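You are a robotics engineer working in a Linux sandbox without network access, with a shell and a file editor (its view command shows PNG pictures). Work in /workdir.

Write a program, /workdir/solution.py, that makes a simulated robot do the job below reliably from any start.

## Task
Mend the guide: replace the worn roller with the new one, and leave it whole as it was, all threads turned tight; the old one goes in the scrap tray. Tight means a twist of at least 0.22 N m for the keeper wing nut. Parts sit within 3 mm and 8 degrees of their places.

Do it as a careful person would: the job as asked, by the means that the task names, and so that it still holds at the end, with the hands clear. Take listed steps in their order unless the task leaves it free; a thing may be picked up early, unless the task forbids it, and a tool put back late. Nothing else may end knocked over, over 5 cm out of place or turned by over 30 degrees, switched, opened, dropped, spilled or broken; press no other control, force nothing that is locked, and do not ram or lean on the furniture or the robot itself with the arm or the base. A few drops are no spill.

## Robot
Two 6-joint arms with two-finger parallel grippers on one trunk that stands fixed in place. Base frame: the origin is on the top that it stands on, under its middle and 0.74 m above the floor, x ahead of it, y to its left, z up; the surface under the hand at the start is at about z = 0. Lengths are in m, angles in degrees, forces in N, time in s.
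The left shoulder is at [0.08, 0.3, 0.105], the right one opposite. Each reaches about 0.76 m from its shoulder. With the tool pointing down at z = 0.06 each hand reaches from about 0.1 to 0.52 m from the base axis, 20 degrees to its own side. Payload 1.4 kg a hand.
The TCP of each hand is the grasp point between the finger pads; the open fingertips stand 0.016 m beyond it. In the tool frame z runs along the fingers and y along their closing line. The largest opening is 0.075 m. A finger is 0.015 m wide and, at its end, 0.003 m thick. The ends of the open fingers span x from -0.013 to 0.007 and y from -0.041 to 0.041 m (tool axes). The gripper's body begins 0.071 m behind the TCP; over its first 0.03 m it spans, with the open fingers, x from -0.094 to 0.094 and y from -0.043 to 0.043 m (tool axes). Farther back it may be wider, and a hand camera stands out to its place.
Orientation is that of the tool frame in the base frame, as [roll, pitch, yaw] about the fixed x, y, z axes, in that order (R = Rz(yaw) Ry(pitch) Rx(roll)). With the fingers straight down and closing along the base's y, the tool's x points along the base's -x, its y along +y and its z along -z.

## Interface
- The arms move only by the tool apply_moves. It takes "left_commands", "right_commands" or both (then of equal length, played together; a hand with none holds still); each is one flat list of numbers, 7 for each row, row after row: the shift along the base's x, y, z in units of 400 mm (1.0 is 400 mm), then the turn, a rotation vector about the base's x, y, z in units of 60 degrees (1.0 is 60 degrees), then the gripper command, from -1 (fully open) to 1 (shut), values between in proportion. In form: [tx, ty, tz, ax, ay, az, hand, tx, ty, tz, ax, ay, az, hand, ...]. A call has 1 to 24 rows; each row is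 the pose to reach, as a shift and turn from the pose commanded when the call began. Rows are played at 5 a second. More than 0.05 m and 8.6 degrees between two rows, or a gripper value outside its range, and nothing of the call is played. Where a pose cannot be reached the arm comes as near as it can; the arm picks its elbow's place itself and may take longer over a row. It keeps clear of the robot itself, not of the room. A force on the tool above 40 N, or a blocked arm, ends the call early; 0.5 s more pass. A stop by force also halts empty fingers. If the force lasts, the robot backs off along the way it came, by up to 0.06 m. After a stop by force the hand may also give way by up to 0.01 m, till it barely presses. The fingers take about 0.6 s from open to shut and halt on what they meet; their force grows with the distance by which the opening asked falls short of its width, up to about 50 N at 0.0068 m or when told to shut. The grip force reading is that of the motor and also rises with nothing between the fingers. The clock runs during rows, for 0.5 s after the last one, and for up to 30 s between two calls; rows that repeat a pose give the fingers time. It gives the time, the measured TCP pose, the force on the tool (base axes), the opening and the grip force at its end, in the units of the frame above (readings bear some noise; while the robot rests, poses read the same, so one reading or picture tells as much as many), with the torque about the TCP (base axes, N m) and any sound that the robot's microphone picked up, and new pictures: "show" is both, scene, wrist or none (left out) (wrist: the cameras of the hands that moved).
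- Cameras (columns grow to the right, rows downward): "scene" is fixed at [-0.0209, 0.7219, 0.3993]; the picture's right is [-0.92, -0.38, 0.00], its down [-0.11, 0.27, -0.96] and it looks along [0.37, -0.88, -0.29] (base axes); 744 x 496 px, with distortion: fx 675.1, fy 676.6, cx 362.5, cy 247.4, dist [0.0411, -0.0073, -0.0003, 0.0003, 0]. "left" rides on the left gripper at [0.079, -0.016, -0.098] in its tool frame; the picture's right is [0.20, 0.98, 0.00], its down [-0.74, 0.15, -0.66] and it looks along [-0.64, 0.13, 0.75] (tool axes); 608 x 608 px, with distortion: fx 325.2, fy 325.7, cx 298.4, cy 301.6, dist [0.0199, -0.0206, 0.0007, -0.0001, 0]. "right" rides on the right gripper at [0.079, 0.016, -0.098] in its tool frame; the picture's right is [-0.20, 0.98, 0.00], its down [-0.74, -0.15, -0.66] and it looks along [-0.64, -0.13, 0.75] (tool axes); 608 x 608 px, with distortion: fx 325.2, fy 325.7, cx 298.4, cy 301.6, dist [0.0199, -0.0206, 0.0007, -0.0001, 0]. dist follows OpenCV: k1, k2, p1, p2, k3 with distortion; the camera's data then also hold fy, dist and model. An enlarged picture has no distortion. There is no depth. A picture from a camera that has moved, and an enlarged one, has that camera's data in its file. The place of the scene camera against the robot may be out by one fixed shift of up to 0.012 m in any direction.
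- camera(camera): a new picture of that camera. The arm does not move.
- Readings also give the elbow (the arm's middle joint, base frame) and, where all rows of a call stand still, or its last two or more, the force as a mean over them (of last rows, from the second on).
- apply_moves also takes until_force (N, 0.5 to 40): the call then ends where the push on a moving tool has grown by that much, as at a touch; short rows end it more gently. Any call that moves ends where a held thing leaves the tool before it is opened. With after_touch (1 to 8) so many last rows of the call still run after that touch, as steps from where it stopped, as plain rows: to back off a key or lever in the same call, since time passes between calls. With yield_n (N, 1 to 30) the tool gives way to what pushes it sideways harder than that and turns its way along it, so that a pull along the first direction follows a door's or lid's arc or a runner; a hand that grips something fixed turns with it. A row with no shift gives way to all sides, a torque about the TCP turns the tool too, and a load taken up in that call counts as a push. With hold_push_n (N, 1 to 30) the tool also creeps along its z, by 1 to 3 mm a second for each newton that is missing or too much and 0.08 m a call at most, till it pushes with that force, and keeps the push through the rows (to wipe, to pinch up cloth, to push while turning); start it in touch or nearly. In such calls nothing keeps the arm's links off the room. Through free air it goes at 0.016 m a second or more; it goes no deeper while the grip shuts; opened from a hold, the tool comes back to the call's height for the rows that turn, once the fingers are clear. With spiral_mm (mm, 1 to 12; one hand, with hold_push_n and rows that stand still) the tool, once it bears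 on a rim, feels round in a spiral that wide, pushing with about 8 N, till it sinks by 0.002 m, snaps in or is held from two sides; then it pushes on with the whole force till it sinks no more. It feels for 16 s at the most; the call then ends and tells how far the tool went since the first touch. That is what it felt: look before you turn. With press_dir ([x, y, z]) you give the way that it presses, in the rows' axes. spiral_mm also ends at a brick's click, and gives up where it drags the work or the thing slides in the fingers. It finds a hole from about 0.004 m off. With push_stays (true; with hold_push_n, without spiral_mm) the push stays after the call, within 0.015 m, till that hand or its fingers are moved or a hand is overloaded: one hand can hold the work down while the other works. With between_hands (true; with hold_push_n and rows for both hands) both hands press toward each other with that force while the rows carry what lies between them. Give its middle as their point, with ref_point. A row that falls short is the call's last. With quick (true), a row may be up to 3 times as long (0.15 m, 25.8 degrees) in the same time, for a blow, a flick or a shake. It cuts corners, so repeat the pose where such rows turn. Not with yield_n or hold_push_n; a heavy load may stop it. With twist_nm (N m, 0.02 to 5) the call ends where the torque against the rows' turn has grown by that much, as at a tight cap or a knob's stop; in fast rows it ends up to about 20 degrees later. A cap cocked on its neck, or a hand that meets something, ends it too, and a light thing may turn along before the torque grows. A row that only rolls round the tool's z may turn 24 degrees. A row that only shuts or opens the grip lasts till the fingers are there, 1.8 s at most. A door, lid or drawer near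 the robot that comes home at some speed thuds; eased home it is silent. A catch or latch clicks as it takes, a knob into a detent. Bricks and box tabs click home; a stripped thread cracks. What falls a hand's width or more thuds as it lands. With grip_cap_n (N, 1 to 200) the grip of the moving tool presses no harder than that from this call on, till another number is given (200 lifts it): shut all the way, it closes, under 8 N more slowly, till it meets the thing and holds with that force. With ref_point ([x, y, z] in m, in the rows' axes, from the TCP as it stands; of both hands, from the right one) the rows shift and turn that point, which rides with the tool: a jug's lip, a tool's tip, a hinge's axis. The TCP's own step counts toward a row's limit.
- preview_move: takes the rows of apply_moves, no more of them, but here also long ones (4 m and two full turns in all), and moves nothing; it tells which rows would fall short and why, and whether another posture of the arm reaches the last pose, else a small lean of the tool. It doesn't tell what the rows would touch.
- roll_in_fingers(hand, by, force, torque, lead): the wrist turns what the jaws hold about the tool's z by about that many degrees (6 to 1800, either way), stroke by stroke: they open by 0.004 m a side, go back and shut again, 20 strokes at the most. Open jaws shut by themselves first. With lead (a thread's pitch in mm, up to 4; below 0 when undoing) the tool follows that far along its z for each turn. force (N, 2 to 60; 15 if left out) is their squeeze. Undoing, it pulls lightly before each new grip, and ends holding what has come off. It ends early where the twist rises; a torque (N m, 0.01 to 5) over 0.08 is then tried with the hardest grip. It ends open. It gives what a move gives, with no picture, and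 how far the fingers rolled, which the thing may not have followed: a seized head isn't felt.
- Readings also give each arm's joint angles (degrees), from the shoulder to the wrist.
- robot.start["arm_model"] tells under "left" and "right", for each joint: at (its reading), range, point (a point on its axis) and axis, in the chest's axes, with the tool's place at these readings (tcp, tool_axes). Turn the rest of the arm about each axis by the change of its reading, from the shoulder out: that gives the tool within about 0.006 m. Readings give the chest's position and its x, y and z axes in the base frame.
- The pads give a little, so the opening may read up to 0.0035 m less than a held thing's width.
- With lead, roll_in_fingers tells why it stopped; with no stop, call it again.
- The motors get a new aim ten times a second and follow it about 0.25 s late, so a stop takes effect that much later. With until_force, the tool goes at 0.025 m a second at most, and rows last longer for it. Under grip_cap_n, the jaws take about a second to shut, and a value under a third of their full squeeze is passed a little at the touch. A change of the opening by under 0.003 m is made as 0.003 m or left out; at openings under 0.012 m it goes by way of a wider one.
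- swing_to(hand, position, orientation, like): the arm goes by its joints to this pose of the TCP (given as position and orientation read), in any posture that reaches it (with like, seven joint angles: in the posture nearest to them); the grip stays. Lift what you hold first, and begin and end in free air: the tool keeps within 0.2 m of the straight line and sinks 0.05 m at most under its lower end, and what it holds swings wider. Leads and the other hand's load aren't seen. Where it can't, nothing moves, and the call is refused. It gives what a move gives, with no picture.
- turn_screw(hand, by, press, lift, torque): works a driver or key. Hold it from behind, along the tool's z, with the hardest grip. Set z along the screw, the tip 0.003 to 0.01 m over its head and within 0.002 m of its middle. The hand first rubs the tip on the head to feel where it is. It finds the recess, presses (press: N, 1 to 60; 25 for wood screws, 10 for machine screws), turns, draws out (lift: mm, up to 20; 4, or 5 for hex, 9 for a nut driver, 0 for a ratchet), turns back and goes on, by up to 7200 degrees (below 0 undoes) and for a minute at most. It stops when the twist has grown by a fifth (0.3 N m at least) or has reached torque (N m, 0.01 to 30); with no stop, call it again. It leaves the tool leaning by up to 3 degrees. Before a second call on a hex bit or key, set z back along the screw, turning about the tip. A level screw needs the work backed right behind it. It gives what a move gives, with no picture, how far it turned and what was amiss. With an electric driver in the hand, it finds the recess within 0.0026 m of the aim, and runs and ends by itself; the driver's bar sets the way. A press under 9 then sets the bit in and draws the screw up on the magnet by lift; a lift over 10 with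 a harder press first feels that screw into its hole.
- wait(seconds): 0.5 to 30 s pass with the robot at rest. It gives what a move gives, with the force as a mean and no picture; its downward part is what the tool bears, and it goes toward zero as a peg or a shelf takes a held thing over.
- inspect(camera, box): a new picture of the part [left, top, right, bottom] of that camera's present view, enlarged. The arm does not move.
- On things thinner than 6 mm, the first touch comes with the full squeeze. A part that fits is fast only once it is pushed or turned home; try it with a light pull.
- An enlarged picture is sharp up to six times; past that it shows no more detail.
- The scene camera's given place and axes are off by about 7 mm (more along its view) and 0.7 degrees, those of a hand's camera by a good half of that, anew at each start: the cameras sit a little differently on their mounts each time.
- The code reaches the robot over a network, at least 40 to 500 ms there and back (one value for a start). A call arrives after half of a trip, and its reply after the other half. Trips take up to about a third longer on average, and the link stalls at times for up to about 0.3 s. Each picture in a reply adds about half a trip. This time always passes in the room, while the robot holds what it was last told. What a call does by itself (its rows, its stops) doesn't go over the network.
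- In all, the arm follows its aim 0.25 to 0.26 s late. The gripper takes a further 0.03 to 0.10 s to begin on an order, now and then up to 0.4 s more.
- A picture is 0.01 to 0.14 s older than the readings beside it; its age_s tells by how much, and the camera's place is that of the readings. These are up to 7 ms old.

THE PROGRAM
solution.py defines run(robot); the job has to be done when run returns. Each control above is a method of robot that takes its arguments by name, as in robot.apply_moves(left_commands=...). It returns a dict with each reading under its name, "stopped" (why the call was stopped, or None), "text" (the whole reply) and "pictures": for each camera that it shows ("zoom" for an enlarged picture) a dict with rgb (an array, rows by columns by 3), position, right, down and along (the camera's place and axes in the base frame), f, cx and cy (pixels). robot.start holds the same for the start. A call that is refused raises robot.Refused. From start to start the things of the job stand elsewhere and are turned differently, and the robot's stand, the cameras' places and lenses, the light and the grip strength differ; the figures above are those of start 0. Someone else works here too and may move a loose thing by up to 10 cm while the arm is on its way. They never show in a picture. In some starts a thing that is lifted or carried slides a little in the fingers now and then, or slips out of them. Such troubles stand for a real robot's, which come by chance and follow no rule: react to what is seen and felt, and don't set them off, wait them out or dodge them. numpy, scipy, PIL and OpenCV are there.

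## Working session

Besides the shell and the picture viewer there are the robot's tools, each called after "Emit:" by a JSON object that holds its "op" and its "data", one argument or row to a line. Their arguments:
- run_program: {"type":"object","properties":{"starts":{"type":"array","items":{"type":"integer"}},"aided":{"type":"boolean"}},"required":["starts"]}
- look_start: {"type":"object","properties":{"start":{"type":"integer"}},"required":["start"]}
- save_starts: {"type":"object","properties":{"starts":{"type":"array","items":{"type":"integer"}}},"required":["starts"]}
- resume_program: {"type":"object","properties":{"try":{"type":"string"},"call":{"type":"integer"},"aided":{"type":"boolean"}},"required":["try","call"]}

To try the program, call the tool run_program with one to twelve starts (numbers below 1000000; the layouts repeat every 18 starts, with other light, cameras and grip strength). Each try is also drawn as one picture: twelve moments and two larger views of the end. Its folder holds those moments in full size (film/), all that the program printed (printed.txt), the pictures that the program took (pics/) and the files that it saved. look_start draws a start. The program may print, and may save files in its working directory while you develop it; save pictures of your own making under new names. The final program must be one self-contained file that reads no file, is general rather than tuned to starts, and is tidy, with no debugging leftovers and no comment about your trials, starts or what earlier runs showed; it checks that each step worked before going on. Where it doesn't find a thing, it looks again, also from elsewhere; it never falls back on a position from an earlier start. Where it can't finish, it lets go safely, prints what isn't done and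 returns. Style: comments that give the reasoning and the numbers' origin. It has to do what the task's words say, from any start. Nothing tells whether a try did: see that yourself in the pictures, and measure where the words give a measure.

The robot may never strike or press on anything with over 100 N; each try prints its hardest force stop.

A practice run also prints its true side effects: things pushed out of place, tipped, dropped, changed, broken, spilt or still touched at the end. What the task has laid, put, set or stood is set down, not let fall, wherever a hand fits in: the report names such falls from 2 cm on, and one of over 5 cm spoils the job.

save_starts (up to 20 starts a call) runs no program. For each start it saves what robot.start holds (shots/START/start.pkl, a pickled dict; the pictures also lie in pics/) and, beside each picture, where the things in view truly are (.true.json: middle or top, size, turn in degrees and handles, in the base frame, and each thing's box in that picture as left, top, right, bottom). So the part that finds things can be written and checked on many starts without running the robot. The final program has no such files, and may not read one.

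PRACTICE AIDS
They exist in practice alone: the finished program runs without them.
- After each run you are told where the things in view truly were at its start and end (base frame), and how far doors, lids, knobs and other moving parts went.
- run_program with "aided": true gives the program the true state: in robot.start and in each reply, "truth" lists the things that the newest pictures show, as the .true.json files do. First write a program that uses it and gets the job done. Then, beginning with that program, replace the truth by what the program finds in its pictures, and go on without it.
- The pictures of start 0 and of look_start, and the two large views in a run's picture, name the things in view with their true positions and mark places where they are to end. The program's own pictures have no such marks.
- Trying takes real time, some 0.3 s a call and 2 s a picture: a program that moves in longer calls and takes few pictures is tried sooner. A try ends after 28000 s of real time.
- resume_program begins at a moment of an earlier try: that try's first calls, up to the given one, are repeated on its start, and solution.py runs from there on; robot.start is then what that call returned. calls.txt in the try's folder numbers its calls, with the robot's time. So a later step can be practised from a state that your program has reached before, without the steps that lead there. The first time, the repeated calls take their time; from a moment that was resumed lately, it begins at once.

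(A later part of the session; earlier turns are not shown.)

Emit:
{"op": "run_program", "data": {
  "starts": [0,1,2,3,6,7,8,9,10,12,14,17],
  "aided": true
}}

```text
start 0: the program ran to its end; ended at 619 s after 282 calls; force stops 0; side effects: none; picture: runs/014_start0/film.png
truly, at the start (base frame, m): bronze washer middle [0.34, 0.119, 0.026], turned -90.0 degrees; bronze washer middle [0.34, 0.031, 0.026], turned -90.0 degrees; bronze washer middle [0.34, 0.119, 0.078], turned -90.0 degrees; bronze washer middle [0.34, 0.031, 0.078], turned -90.0 degrees; new roller middle [0.253, -0.154, 0.032], turned -54.0 degrees; new roller middle [0.34, 0.031, 0.052], turned -90.0 degrees; keeper plate middle [0.34, 0.075, 0.088], turned -90.0 degrees; spacer collar middle [0.34, 0.119, 0.096], turned -90.0 degrees; spacer collar middle [0.34, 0.031, 0.096], turned -90.0 degrees; keeper wing nut middle [0.34, 0.119, 0.111], turned -90.0 degrees; keeper wing nut middle [0.34, 0.031, 0.111], turned -90.0 degrees; worn roller middle [0.34, 0.119, 0.052], turned -90.0 degrees; guide scrap top [0.4, -0.16, 0.014], turned -90.0 degrees; scrap tray middle [0.4, -0.16, 0.024], turned -90.0 degrees; guide bracket middle [0.345, 0.075, 0.062], turned -90.0 degrees; gate guide kitting board middle [0.325, 0.075, 0.008], turned -90.0 degrees
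truly, at the end (base frame, m): bronze washer middle [0.34, 0.119, 0.026], turned -90.0 degrees; bronze washer middle [0.34, 0.031, 0.026], turned -90.0 degrees; bronze washer middle [0.34, 0.119, 0.078], turned -90.0 degrees; bronze washer middle [0.34, 0.031, 0.078], turned -90.0 degrees; new roller middle [0.223, -0.007, 0.032], turned -111.0 degrees; new roller middle [0.34, 0.031, 0.052], turned -90.0 degrees; keeper plate middle [0.34, 0.075, 0.088], turned -90.0 degrees; spacer collar middle [0.34, 0.119, 0.096], turned -90.0 degrees; spacer collar middle [0.34, 0.031, 0.096], turned -90.0 degrees; keeper wing nut middle [0.34, 0.119, 0.111], turned -90.0 degrees; keeper wing nut middle [0.34, 0.031, 0.111], turned -90.0 degrees; worn roller middle [0.34, 0.119, 0.052], turned -90.0 degrees; guide scrap top [0.402, -0.16, 0.014], turned -90.0 degrees; scrap tray middle [0.402, -0.16, 0.024], turned -90.0 degrees; guide bracket middle [0.345, 0.075, 0.062], turned -90.0 degrees; gate guide kitting board middle [0.325, 0.075, 0.008], turned -90.0 degrees
Trying again: the scrap tray does not stay in its place.
Trying again: the fingers missed the new roller.
Trying again: the fingers missed the new roller.
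Trying again: the fingers missed the new roller.
Not done 4 back

start 1: the program ran to its end; ended at 519 s after 195 calls; force stops 0; side effects: none; picture: runs/014_start1/film.png
truly, at the start (base frame, m): new roller middle [0.235, -0.2, 0.032], turned 125.0 degrees; new roller middle [0.39, -0.019, 0.052], turned -90.0 degrees; keeper plate middle [0.39, 0.025, 0.088], turned -90.0 degrees; spacer collar middle [0.39, 0.069, 0.096], turned -90.0 degrees; spacer collar middle [0.39, -0.019, 0.096], turned -90.0 degrees; keeper wing nut middle [0.39, 0.069, 0.111], turned -90.0 degrees; keeper wing nut middle [0.39, -0.019, 0.111], turned -90.0 degrees; worn roller middle [0.39, 0.069, 0.052], turned -90.0 degrees; guide scrap top [0.373, -0.201, 0.014], turned 6.0 degrees; scrap tray middle [0.373, -0.201, 0.024], turned 6.0 degrees; guide bracket middle [0.395, 0.025, 0.062], turned -90.0 degrees; gate guide kitting board middle [0.375, 0.025, 0.008], turned -90.0 degrees; green work t-shirt middle [0.343, 0.592, 0.044], its own corners (two of the hem, then the upper outer ends) [[0.437, 0.6, 0.003], [0.333, 0.574, 0.002], [0.424, 0.721, 0.012], [0.412, 0.533, 0.001]], the middle of its top edge [0.233, 0.624, 0.005], 12% lying open; guide leaflet middle [0.648, 0.039, 0.133], turned -89.0 degrees
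truly, at the end (base frame, m): bronze washer middle [0.39, 0.069, 0.078], turned -90.0 degrees; bronze washer middle [0.39, -0.019, 0.078], turned -90.0 degrees; new roller middle [0.249, -0.231, 0.033], turned 107.0 degrees; new roller middle [0.39, -0.019, 0.052], turned -90.0 degrees; keeper plate middle [0.39, 0.025, 0.088], turned -90.0 degrees; spacer collar middle [0.39, 0.069, 0.096], turned -90.0 degrees; spacer collar middle [0.39, -0.019, 0.096], turned -90.0 degrees; keeper wing nut middle [0.39, 0.069, 0.111], turned -90.0 degrees; keeper wing nut middle [0.39, -0.019, 0.111], turned -90.0 degrees; worn roller middle [0.39, 0.069, 0.052], turned -90.0 degrees; guide scrap top [0.376, -0.201, 0.014], turned 6.0 degrees; guide bracket middle [0.395, 0.025, 0.062], turned -90.0 degrees; gate guide kitting board middle [0.375, 0.025, 0.008], turned -90.0 degrees; scrap tray middle [0.376, -0.201, 0.024], turned 6.0 degrees; green work t-shirt middle [0.343, 0.592, 0.044], its own corners (two of the hem, then the upper outer ends) [[0.437, 0.6, 0.003], [0.333, 0.574, 0.002], [0.424, 0.721, 0.012], [0.412, 0.533, 0.001]], the middle of its top edge [0.233, 0.624, 0.005], 12% lying open; guide leaflet middle [0.648, 0.039, 0.133], turned -89.0 degrees
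Trying again: the new roller slipped out of the fingers.
Trying again: there is no way to take hold of the new roller.
Trying again: there is no way to take hold of the new roller.
Trying again: there is no way to take hold of the new roller.
Not done 4 back

start 2: the program ran to its end; ended at 868 s after 388 calls; force stops 0; side effects: none; picture: runs/014_start2/film.png
truly, at the start (base frame, m): bronze washer middle [0.34, 0.069, 0.026], turned -90.0 degrees; bronze washer middle [0.34, 0.069, 0.078], turned -90.0 degrees; new roller middle [0.265, -0.232, 0.032], turned 66.0 degrees; new roller middle [0.34, -0.019, 0.052], turned -90.0 degrees; keeper plate middle [0.34, 0.025, 0.088], turned -90.0 degrees; spacer collar middle [0.34, 0.069, 0.096], turned -90.0 degrees; spacer collar middle [0.34, -0.019, 0.096], turned -90.0 degrees; keeper wing nut middle [0.34, 0.069, 0.111], turned -90.0 degrees; keeper wing nut middle [0.34, -0.019, 0.111], turned -90.0 degrees; worn roller middle [0.34, 0.069, 0.052], turned -90.0 degrees; guide scrap top [0.4, -0.21, 0.014], turned -90.0 degrees; scrap tray middle [0.4, -0.21, 0.024], turned -90.0 degrees; guide bracket middle [0.345, 0.025, 0.062], turned -90.0 degrees; gate guide kitting board middle [0.325, 0.025, 0.008], turned -90.0 degrees; green work t-shirt middle [0.293, 0.592, 0.044], its own corners (two of the hem, then the upper outer ends) [[0.387, 0.6, 0.003], [0.283, 0.574, 0.002], [0.374, 0.721, 0.012], [0.362, 0.533, 0.001]], the middle of its top edge [0.183, 0.624, 0.005], 12% lying open; guide leaflet middle [0.59, 0.025, 0.133], turned -90.0 degrees
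truly, at the end (base frame, m): bronze washer middle [0.34, 0.069, 0.026], turned -90.0 degrees; bronze washer middle [0.34, 0.069, 0.078], turned -90.0 degrees; bronze washer middle [0.34, -0.019, 0.078], turned -90.0 degrees; new roller middle [0.308, -0.147, 0.033], turned -99.0 degrees; new roller middle [0.34, -0.019, 0.052], turned -90.0 degrees; keeper plate middle [0.34, 0.025, 0.088], turned -90.0 degrees; spacer collar middle [0.34, 0.069, 0.096], turned -90.0 degrees; spacer collar middle [0.34, -0.019, 0.096], turned -90.0 degrees; keeper wing nut middle [0.34, 0.069, 0.111], turned -90.0 degrees; keeper wing nut middle [0.34, -0.019, 0.111], turned -90.0 degrees; worn roller middle [0.34, 0.069, 0.052], turned -90.0 degrees; guide scrap top [0.405, -0.21, 0.014], turned -92.0 degrees; scrap tray middle [0.405, -0.21, 0.024], turned -92.0 degrees; guide bracket middle [0.345, 0.025, 0.062], turned -90.0 degrees; green work t-shirt middle [0.293, 0.592, 0.044], its own corners (two of the hem, then the upper outer ends) [[0.387, 0.6, 0.003], [0.283, 0.574, 0.002], [0.374, 0.721, 0.012], [0.362, 0.533, 0.001]], the middle of its top edge [0.183, 0.624, 0.005], 12% lying open; gate guide kitting board middle [0.325, 0.025, 0.008], turned -90.0 degrees
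Trying again: the scrap tray does not stay in its place.
Trying again: the new roller is nowhere to be seen.
Trying again: there is no way to take hold of the new roller.
Trying again: there is no way to take hold of the new roller.
Not done 4 back

start 3: the program ran to its end; ended at 795 s after 299 calls; force stops 0; side effects: none; picture: runs/014_start3/film.png
truly, at the start (base frame, m): bronze washer middle [0.39, 0.169, 0.026], turned -90.0 degrees; bronze washer middle [0.39, 0.081, 0.026], turned -90.0 degrees; bronze washer middle [0.39, 0.169, 0.078], turned -90.0 degrees; bronze washer middle [0.39, 0.081, 0.078], turned -90.0 degrees; new roller middle [0.199, -0.087, 0.028], turned -127.0 degrees; new roller middle [0.39, 0.081, 0.052], turned -90.0 degrees; keeper plate middle [0.39, 0.125, 0.088], turned -90.0 degrees; spacer collar middle [0.39, 0.169, 0.096], turned -90.0 degrees; spacer collar middle [0.39, 0.081, 0.096], turned -90.0 degrees; keeper wing nut middle [0.39, 0.169, 0.111], turned -90.0 degrees; keeper wing nut middle [0.39, 0.081, 0.111], turned -90.0 degrees; worn roller middle [0.39, 0.169, 0.052], turned -90.0 degrees; guide scrap top [0.45, -0.11, 0.014], turned -90.0 degrees; guide bracket middle [0.395, 0.125, 0.062], turned -90.0 degrees; gate guide kitting board middle [0.375, 0.125, 0.008], turned -90.0 degrees; scrap tray middle [0.45, -0.11, 0.024], turned -90.0 degrees
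truly, at the end (base frame, m): bronze washer middle [0.39, 0.169, 0.026], turned -90.0 degrees; bronze washer middle [0.39, 0.081, 0.026], turned -90.0 degrees; bronze washer middle [0.39, 0.169, 0.078], turned -90.0 degrees; bronze washer middle [0.39, 0.081, 0.078], turned -90.0 degrees; new roller middle [0.235, 0.02, 0.032], turned -159.0 degrees; new roller middle [0.39, 0.081, 0.052], turned -90.0 degrees; keeper plate middle [0.39, 0.125, 0.088], turned -90.0 degrees; spacer collar middle [0.39, 0.169, 0.096], turned -90.0 degrees; spacer collar middle [0.39, 0.081, 0.096], turned -90.0 degrees; keeper wing nut middle [0.39, 0.169, 0.111], turned -90.0 degrees; keeper wing nut middle [0.39, 0.081, 0.111], turned -90.0 degrees; worn roller middle [0.39, 0.169, 0.052], turned -90.0 degrees; guide scrap top [0.447, -0.105, 0.014], turned -81.0 degrees; scrap tray middle [0.447, -0.105, 0.024], turned -81.0 degrees; guide bracket middle [0.395, 0.125, 0.062], turned -90.0 degrees; gate guide kitting board middle [0.375, 0.125, 0.008], turned -90.0 degrees
Trying again: the scrap tray does not stay in its place.
solution.py:318: RuntimeWarning: overflow encountered in square
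  return np.where(inside, 1 / (1 + (distance / blur) ** 2), 0.25).mean(1)
Trying again: the fingers missed the new roller.
Trying again: the fingers missed the new roller.
Trying again: the fingers missed the new roller.
Not done 4 back

start 6: the program ran to its end; ended at 588 s after 229 calls; force stops 0; side effects: none; picture: runs/014_start6/film.png
truly, at the start (base frame, m): new roller middle [0.268, -0.079, 0.032], turned 137.0 degrees; new roller middle [0.34, 0.031, 0.052], turned -90.0 degrees; keeper plate middle [0.34, 0.075, 0.088], turned -90.0 degrees; spacer collar middle [0.34, 0.119, 0.096], turned -90.0 degrees; spacer collar middle [0.34, 0.031, 0.096], turned -90.0 degrees; keeper wing nut middle [0.34, 0.119, 0.111], turned -90.0 degrees; keeper wing nut middle [0.34, 0.031, 0.111], turned -90.0 degrees; worn roller middle [0.34, 0.119, 0.052], turned -90.0 degrees; guide scrap top [0.4, -0.16, 0.014], turned -90.0 degrees; scrap tray middle [0.4, -0.16, 0.024], turned -90.0 degrees; guide bracket middle [0.345, 0.075, 0.062], turned -90.0 degrees; gate guide kitting board middle [0.325, 0.075, 0.008], turned -90.0 degrees; guide leaflet middle [0.59, 0.075, 0.133], turned -90.0 degrees; green work t-shirt middle [0.293, 0.642, 0.044], its own corners (two of the hem, then the upper outer ends) [[0.387, 0.65, 0.003], [0.283, 0.624, 0.002], [0.374, 0.771, 0.012], [0.362, 0.583, 0.001]], the middle of its top edge [0.183, 0.674, 0.005], 12% lying open
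truly, at the end (base frame, m): bronze washer middle [0.34, 0.119, 0.078], turned -90.0 degrees; bronze washer middle [0.34, 0.031, 0.078], turned -90.0 degrees; new roller middle [0.237, 0.001, 0.032], turned 106.0 degrees; new roller middle [0.34, 0.031, 0.052], turned -90.0 degrees; keeper plate middle [0.34, 0.075, 0.088], turned -90.0 degrees; spacer collar middle [0.34, 0.119, 0.096], turned -90.0 degrees; spacer collar middle [0.34, 0.031, 0.096], turned -90.0 degrees; keeper wing nut middle [0.34, 0.119, 0.111], turned -90.0 degrees; keeper wing nut middle [0.34, 0.031, 0.111], turned -90.0 degrees; worn roller middle [0.34, 0.119, 0.052], turned -90.0 degrees; guide scrap top [0.4, -0.16, 0.014], turned -90.0 degrees; scrap tray middle [0.4, -0.16, 0.024], turned -90.0 degrees; guide bracket middle [0.345, 0.075, 0.062], turned -90.0 degrees; gate guide kitting board middle [0.325, 0.075, 0.008], turned -90.0 degrees; guide leaflet middle [0.59, 0.075, 0.133], turned -90.0 degrees
Trying again: the scrap tray does not stay in its place.
Trying again: the fingers missed the new roller.
Trying again: the fingers missed the new roller.
Trying again: the fingers missed the new roller.
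Not done 4 back

start 7: the program ran to its end; ended at 600 s after 244 calls; force stops 0; side effects: none; picture: runs/014_start7/film.png
truly, at the start (base frame, m): bronze washer middle [0.34, 0.119, 0.026], turned -90.0 degrees; bronze washer middle [0.34, 0.031, 0.026], turned -90.0 degrees; bronze washer middle [0.34, 0.119, 0.078], turned -90.0 degrees; bronze washer middle [0.34, 0.031, 0.078], turned -90.0 degrees; new roller middle [0.268, -0.141, 0.032], turned -21.0 degrees; new roller middle [0.34, 0.031, 0.052], turned -90.0 degrees; keeper plate middle [0.34, 0.075, 0.088], turned -90.0 degrees; spacer collar middle [0.34, 0.119, 0.096], turned -90.0 degrees; spacer collar middle [0.34, 0.031, 0.096], turned -90.0 degrees; keeper wing nut middle [0.34, 0.119, 0.111], turned -90.0 degrees; keeper wing nut middle [0.34, 0.031, 0.111], turned -90.0 degrees; worn roller middle [0.34, 0.119, 0.052], turned -90.0 degrees; guide scrap top [0.4, -0.16, 0.014], turned -90.0 degrees; scrap tray middle [0.4, -0.16, 0.024], turned -90.0 degrees; guide bracket middle [0.345, 0.075, 0.062], turned -90.0 degrees; gate guide kitting board middle [0.325, 0.075, 0.008], turned -90.0 degrees
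truly, at the end (base frame, m): bronze washer middle [0.34, 0.119, 0.026], turned -90.0 degrees; bronze washer middle [0.34, 0.031, 0.026], turned -90.0 degrees; bronze washer middle [0.34, 0.119, 0.078], turned -90.0 degrees; bronze washer middle [0.34, 0.031, 0.078], turned -90.0 degrees; new roller middle [0.414, -0.161, 0.036], turned -30.0 degrees; new roller middle [0.34, 0.031, 0.052], turned -90.0 degrees; keeper plate middle [0.34, 0.075, 0.088], turned -90.0 degrees; spacer collar middle [0.34, 0.119, 0.096], turned -90.0 degrees; spacer collar middle [0.34, 0.031, 0.096], turned -90.0 degrees; keeper wing nut middle [0.34, 0.119, 0.111], turned -90.0 degrees; keeper wing nut middle [0.34, 0.031, 0.111], turned -90.0 degrees; worn roller middle [0.34, 0.119, 0.052], turned -90.0 degrees; guide scrap top [0.405, -0.16, 0.014], turned -92.0 degrees; scrap tray middle [0.405, -0.16, 0.024], turned -92.0 degrees; guide bracket middle [0.345, 0.075, 0.062], turned -90.0 degrees; gate guide kitting board middle [0.325, 0.075, 0.008], turned -90.0 degrees
Trying again: the scrap tray does not stay in its place.

start 8: the program ran to its end; ended at 215 s after 90 calls; force stops 0; side effects: none; picture: runs/014_start8/film.png
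truly, at the start (base frame, m): bronze washer middle [0.39, 0.169, 0.026], turned -90.0 degrees; bronze washer middle [0.39, 0.081, 0.026], turned -90.0 degrees; bronze washer middle [0.39, 0.169, 0.078], turned -90.0 degrees; bronze washer middle [0.39, 0.081, 0.078], turned -90.0 degrees; new roller middle [0.234, -0.095, 0.032], turned 123.0 degrees; new roller middle [0.39, 0.081, 0.052], turned -90.0 degrees; keeper plate middle [0.39, 0.125, 0.088], turned -90.0 degrees; spacer collar middle [0.39, 0.169, 0.096], turned -90.0 degrees; spacer collar middle [0.39, 0.081, 0.096], turned -90.0 degrees; keeper wing nut middle [0.39, 0.169, 0.111], turned -90.0 degrees; keeper wing nut middle [0.39, 0.081, 0.111], turned -90.0 degrees; worn roller middle [0.39, 0.169, 0.052], turned -90.0 degrees; guide scrap top [0.45, -0.11, 0.014], turned -90.0 degrees; guide bracket middle [0.395, 0.125, 0.062], turned -90.0 degrees; gate guide kitting board middle [0.375, 0.125, 0.008], turned -90.0 degrees; scrap tray middle [0.45, -0.11, 0.024], turned -90.0 degrees
truly, at the end (base frame, m): bronze washer middle [0.39, 0.169, 0.026], turned -90.0 degrees; bronze washer middle [0.39, 0.081, 0.026], turned -90.0 degrees; bronze washer middle [0.39, 0.169, 0.078], turned -90.0 degrees; bronze washer middle [0.39, 0.081, 0.078], turned -90.0 degrees; new roller middle [0.457, -0.11, 0.036], turned 97.0 degrees; new roller middle [0.39, 0.081, 0.052], turned -90.0 degrees; keeper plate middle [0.39, 0.125, 0.088], turned -90.0 degrees; spacer collar middle [0.39, 0.169, 0.096], turned -90.0 degrees; spacer collar middle [0.39, 0.081, 0.096], turned -90.0 degrees; keeper wing nut middle [0.39, 0.169, 0.111], turned -90.0 degrees; keeper wing nut middle [0.39, 0.081, 0.111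], turned -90.0 degrees; worn roller middle [0.39, 0.169, 0.052], turned -90.0 degrees; guide scrap top [0.45, -0.11, 0.014], turned -90.0 degrees; guide bracket middle [0.395, 0.125, 0.062], turned -90.0 degrees; gate guide kitting board middle [0.375, 0.125, 0.008], turned -90.0 degrees; scrap tray middle [0.45, -0.11, 0.024], turned -90.0 degrees

start 9: the program ran to its end; ended at 400 s after 180 calls; force stops 0; side effects: none; picture: runs/014_start9/film.png
truly, at the start (base frame, m): new roller middle [0.219, -0.147, 0.032], turned 142.0 degrees; new roller middle [0.34, -0.019, 0.052], turned -90.0 degrees; keeper plate middle [0.34, 0.025, 0.088], turned -90.0 degrees; spacer collar middle [0.34, 0.069, 0.096], turned -90.0 degrees; spacer collar middle [0.34, -0.019, 0.096], turned -90.0 degrees; keeper wing nut middle [0.34, 0.069, 0.111], turned -90.0 degrees; keeper wing nut middle [0.34, -0.019, 0.111], turned -90.0 degrees; worn roller middle [0.34, 0.069, 0.052], turned -90.0 degrees; guide scrap top [0.4, -0.21, 0.014], turned -90.0 degrees; scrap tray middle [0.4, -0.21, 0.024], turned -90.0 degrees; guide bracket middle [0.345, 0.025, 0.062], turned -90.0 degrees; gate guide kitting board middle [0.325, 0.025, 0.008], turned -90.0 degrees; green work t-shirt middle [0.293, 0.592, 0.044], its own corners (two of the hem, then the upper outer ends) [[0.387, 0.6, 0.003], [0.283, 0.574, 0.002], [0.374, 0.721, 0.012], [0.362, 0.533, 0.001]], the middle of its top edge [0.183, 0.624, 0.005], 12% lying open; guide leaflet middle [0.59, 0.025, 0.133], turned -90.0 degrees
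truly, at the end (base frame, m): bronze washer middle [0.34, 0.069, 0.026], turned -90.0 degrees; bronze washer middle [0.34, -0.019, 0.026], turned -90.0 degrees; bronze washer middle [0.34, 0.069, 0.078], turned -90.0 degrees; bronze washer middle [0.34, -0.019, 0.078], turned -90.0 degrees; new roller middle [0.321, -0.102, 0.033], turned 48.0 degrees; new roller middle [0.34, -0.019, 0.052], turned -90.0 degrees; keeper plate middle [0.34, 0.025, 0.088], turned -90.0 degrees; spacer collar middle [0.34, 0.069, 0.096], turned -90.0 degrees; spacer collar middle [0.34, -0.019, 0.096], turned -90.0 degrees; keeper wing nut middle [0.34, 0.069, 0.111], turned -90.0 degrees; keeper wing nut middle [0.34, -0.019, 0.111], turned -90.0 degrees; worn roller middle [0.34, 0.069, 0.052], turned -90.0 degrees; guide scrap top [0.401, -0.21, 0.014], turned -90.0 degrees; scrap tray middle [0.401, -0.21, 0.024], turned -90.0 degrees; guide bracket middle [0.345, 0.025, 0.062], turned -90.0 degrees; gate guide kitting board middle [0.325, 0.025, 0.008], turned -90.0 degrees
Trying again: the scrap tray does not stay in its place.
Trying again: there is no way to take hold of the new roller.
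Trying again: there is no way to take hold of the new roller.
Trying again: there is no way to take hold of the new roller.
Not done 4 back

start 10: the program ran to its end; ended at 252 s after 86 calls; force stops 0; side effects: none; picture: runs/014_start10/film.png
truly, at the start (base frame, m): bronze washer middle [0.39, 0.169, 0.026], turned -90.0 degrees; bronze washer middle [0.39, 0.081, 0.026], turned -90.0 degrees; bronze washer middle [0.39, 0.169, 0.078], turned -90.0 degrees; bronze washer middle [0.39, 0.081, 0.078], turned -90.0 degrees; new roller middle [0.267, -0.129, 0.032], turned -97.0 degrees; new roller middle [0.39, 0.081, 0.052], turned -90.0 degrees; keeper plate middle [0.39, 0.125, 0.088], turned -90.0 degrees; spacer collar middle [0.39, 0.169, 0.096], turned -90.0 degrees; spacer collar middle [0.39, 0.081, 0.096], turned -90.0 degrees; keeper wing nut middle [0.39, 0.169, 0.111], turned -90.0 degrees; keeper wing nut middle [0.39, 0.081, 0.111], turned -90.0 degrees; worn roller middle [0.39, 0.169, 0.052], turned -90.0 degrees; guide scrap top [0.45, -0.11, 0.014], turned -90.0 degrees; guide bracket middle [0.395, 0.125, 0.062], turned -90.0 degrees; gate guide kitting board middle [0.375, 0.125, 0.008], turned -90.0 degrees; scrap tray middle [0.45, -0.11, 0.024], turned -90.0 degrees
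truly, at the end (base frame, m): bronze washer middle [0.39, 0.169, 0.026], turned -90.0 degrees; bronze washer middle [0.39, 0.081, 0.026], turned -90.0 degrees; bronze washer middle [0.39, 0.169, 0.078], turned -90.0 degrees; bronze washer middle [0.39, 0.081, 0.078], turned -90.0 degrees; new roller middle [0.457, -0.109, 0.036], turned -110.0 degrees; new roller middle [0.39, 0.081, 0.052], turned -90.0 degrees; keeper plate middle [0.39, 0.125, 0.088], turned -90.0 degrees; spacer collar middle [0.39, 0.169, 0.096], turned -90.0 degrees; spacer collar middle [0.39, 0.081, 0.096], turned -90.0 degrees; keeper wing nut middle [0.39, 0.169, 0.111], turned -90.0 degrees; keeper wing nut middle [0.39, 0.081, 0.111], turned -90.0 degrees; worn roller middle [0.39, 0.169, 0.052], turned -90.0 degrees; guide scrap top [0.45, -0.11, 0.014], turned -90.0 degrees; guide bracket middle [0.395, 0.125, 0.062], turned -90.0 degrees; gate guide kitting board middle [0.375, 0.125, 0.008], turned -90.0 degrees; scrap tray middle [0.45, -0.11, 0.024], turned -90.0 degrees

start 12: the program ran to its end; ended at 561 s after 253 calls; force stops 0; side effects: none; picture: runs/014_start12/film.png
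truly, at the start (base frame, m): bronze washer middle [0.39, 0.119, 0.026], turned -90.0 degrees; bronze washer middle [0.39, 0.031, 0.026], turned -90.0 degrees; bronze washer middle [0.39, 0.119, 0.078], turned -90.0 degrees; bronze washer middle [0.39, 0.031, 0.078], turned -90.0 degrees; new roller middle [0.273, -0.064, 0.032], turned 50.0 degrees; new roller middle [0.39, 0.031, 0.052], turned -90.0 degrees; keeper plate middle [0.39, 0.075, 0.088], turned -90.0 degrees; spacer collar middle [0.39, 0.119, 0.096], turned -90.0 degrees; spacer collar middle [0.39, 0.031, 0.096], turned -90.0 degrees; keeper wing nut middle [0.39, 0.119, 0.111], turned -90.0 degrees; keeper wing nut middle [0.39, 0.031, 0.111], turned -90.0 degrees; worn roller middle [0.39, 0.119, 0.052], turned -90.0 degrees; guide scrap top [0.45, -0.16, 0.014], turned -90.0 degrees; scrap tray middle [0.45, -0.16, 0.024], turned -90.0 degrees; guide bracket middle [0.395, 0.075, 0.062], turned -90.0 degrees; gate guide kitting board middle [0.375, 0.075, 0.008], turned -90.0 degrees
truly, at the end (base frame, m): bronze washer middle [0.39, 0.119, 0.026], turned -90.0 degrees; bronze washer middle [0.39, 0.031, 0.026], turned -90.0 degrees; bronze washer middle [0.39, 0.119, 0.078], turned -90.0 degrees; bronze washer middle [0.39, 0.031, 0.078], turned -90.0 degrees; new roller middle [0.439, -0.166, 0.036], turned 15.0 degrees; new roller middle [0.39, 0.031, 0.052], turned -90.0 degrees; keeper plate middle [0.39, 0.075, 0.088], turned -90.0 degrees; spacer collar middle [0.39, 0.119, 0.096], turned -90.0 degrees; spacer collar middle [0.39, 0.031, 0.096], turned -90.0 degrees; keeper wing nut middle [0.39, 0.119, 0.111], turned -90.0 degrees; keeper wing nut middle [0.39, 0.031, 0.111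], turned -90.0 degrees; worn roller middle [0.39, 0.119, 0.052], turned -90.0 degrees; guide scrap top [0.45, -0.16, 0.014], turned -90.0 degrees; scrap tray middle [0.45, -0.16, 0.024], turned -90.0 degrees; guide bracket middle [0.395, 0.075, 0.062], turned -90.0 degrees; gate guide kitting board middle [0.375, 0.075, 0.008], turned -90.0 degrees
Trying again: the scrap tray does not stay in its place.
Trying again: the fingers missed the new roller.

start 14: the program ran to its end; ended at 423 s after 200 calls; force stops 0; side effects: none; picture: runs/014_start14/film.png
truly, at the start (base frame, m): bronze washer middle [0.34, 0.119, 0.026], turned -90.0 degrees; bronze washer middle [0.34, 0.031, 0.026], turned -90.0 degrees; bronze washer middle [0.34, 0.119, 0.078], turned -90.0 degrees; bronze washer middle [0.34, 0.031, 0.078], turned -90.0 degrees; new roller middle [0.34, 0.031, 0.052], turned -90.0 degrees; keeper plate middle [0.34, 0.075, 0.088], turned -90.0 degrees; spacer collar middle [0.34, 0.119, 0.096], turned -90.0 degrees; spacer collar middle [0.34, 0.031, 0.096], turned -90.0 degrees; keeper wing nut middle [0.34, 0.119, 0.111], turned -90.0 degrees; keeper wing nut middle [0.34, 0.031, 0.111], turned -90.0 degrees; worn roller middle [0.34, 0.119, 0.052], turned -90.0 degrees; guide scrap top [0.4, -0.16, 0.014], turned -90.0 degrees; scrap tray middle [0.4, -0.16, 0.024], turned -90.0 degrees; guide bracket middle [0.345, 0.075, 0.062], turned -90.0 degrees; gate guide kitting board middle [0.325, 0.075, 0.008], turned -90.0 degrees; guide leaflet middle [0.596, 0.082, 0.133], turned -91.0 degrees
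truly, at the end (base frame, m): bronze washer middle [0.34, 0.119, 0.026], turned -90.0 degrees; bronze washer middle [0.34, 0.031, 0.026], turned -90.0 degrees; bronze washer middle [0.34, 0.119, 0.078], turned -90.0 degrees; bronze washer middle [0.34, 0.031, 0.078], turned -90.0 degrees; new roller middle [0.317, -0.195, 0.032], turned -54.0 degrees; new roller middle [0.34, 0.031, 0.052], turned -90.0 degrees; keeper plate middle [0.34, 0.075, 0.088], turned -90.0 degrees; spacer collar middle [0.34, 0.119, 0.096], turned -90.0 degrees; spacer collar middle [0.34, 0.031, 0.096], turned -90.0 degrees; keeper wing nut middle [0.34, 0.119, 0.111], turned -90.0 degrees; keeper wing nut middle [0.34, 0.031, 0.111], turned -90.0 degrees; worn roller middle [0.34, 0.119, 0.052], turned -90.0 degrees; guide scrap top [0.4, -0.16, 0.014], turned -90.0 degrees; scrap tray middle [0.4, -0.16, 0.024], turned -90.0 degrees; guide bracket middle [0.345, 0.075, 0.062], turned -90.0 degrees; gate guide kitting board middle [0.325, 0.075, 0.008], turned -90.0 degrees
Trying again: the scrap tray does not stay in its place.
Trying again: the new roller slipped out of the fingers.
Trying again: the fingers missed the new roller.
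Trying again: the fingers missed the new roller.
Not done 4 back

start 17: the program ran to its end; ended at 594 s after 268 calls; force stops 0; side effects: none; picture: runs/014_start17/film.png
truly, at the start (base frame, m): bronze washer middle [0.39, 0.119, 0.026], turned -90.0 degrees; bronze washer middle [0.39, 0.031, 0.026], turned -90.0 degrees; bronze washer middle [0.39, 0.119, 0.078], turned -90.0 degrees; bronze washer middle [0.39, 0.031, 0.078], turned -90.0 degrees; new roller middle [0.203, -0.113, 0.029], turned -63.0 degrees; new roller middle [0.39, 0.031, 0.052], turned -90.0 degrees; keeper plate middle [0.39, 0.075, 0.088], turned -90.0 degrees; spacer collar middle [0.39, 0.119, 0.096], turned -90.0 degrees; spacer collar middle [0.39, 0.031, 0.096], turned -90.0 degrees; keeper wing nut middle [0.39, 0.119, 0.111], turned -90.0 degrees; keeper wing nut middle [0.39, 0.031, 0.111], turned -90.0 degrees; worn roller middle [0.39, 0.119, 0.052], turned -90.0 degrees; guide scrap top [0.45, -0.16, 0.014], turned -90.0 degrees; scrap tray middle [0.45, -0.16, 0.024], turned -90.0 degrees; guide bracket middle [0.395, 0.075, 0.062], turned -90.0 degrees; gate guide kitting board middle [0.375, 0.075, 0.008], turned -90.0 degrees
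truly, at the end (base frame, m): bronze washer middle [0.39, 0.119, 0.026], turned -90.0 degrees; bronze washer middle [0.39, 0.031, 0.026], turned -90.0 degrees; bronze washer middle [0.39, 0.119, 0.078], turned -90.0 degrees; bronze washer middle [0.39, 0.031, 0.078], turned -90.0 degrees; new roller middle [0.255, 0.003, 0.032], turned -77.0 degrees; new roller middle [0.39, 0.031, 0.052], turned -90.0 degrees; keeper plate middle [0.39, 0.075, 0.088], turned -90.0 degrees; spacer collar middle [0.39, 0.119, 0.096], turned -90.0 degrees; spacer collar middle [0.39, 0.031, 0.096], turned -90.0 degrees; keeper wing nut middle [0.39, 0.119, 0.111], turned -90.0 degrees; keeper wing nut middle [0.39, 0.031, 0.111], turned -90.0 degrees; worn roller middle [0.39, 0.119, 0.052], turned -90.0 degrees; guide scrap top [0.45, -0.16, 0.014], turned -90.0 degrees; scrap tray middle [0.45, -0.16, 0.024], turned -90.0 degrees; guide bracket middle [0.395, 0.075, 0.062], turned -90.0 degrees; gate guide kitting board middle [0.375, 0.075, 0.008], turned -90.0 degrees
Trying again: the scrap tray does not stay in its place.
Trying again: the fingers missed the new roller.
Trying again: the fingers missed the new roller.
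Trying again: the fingers missed the new roller.
Not done 4 back
```

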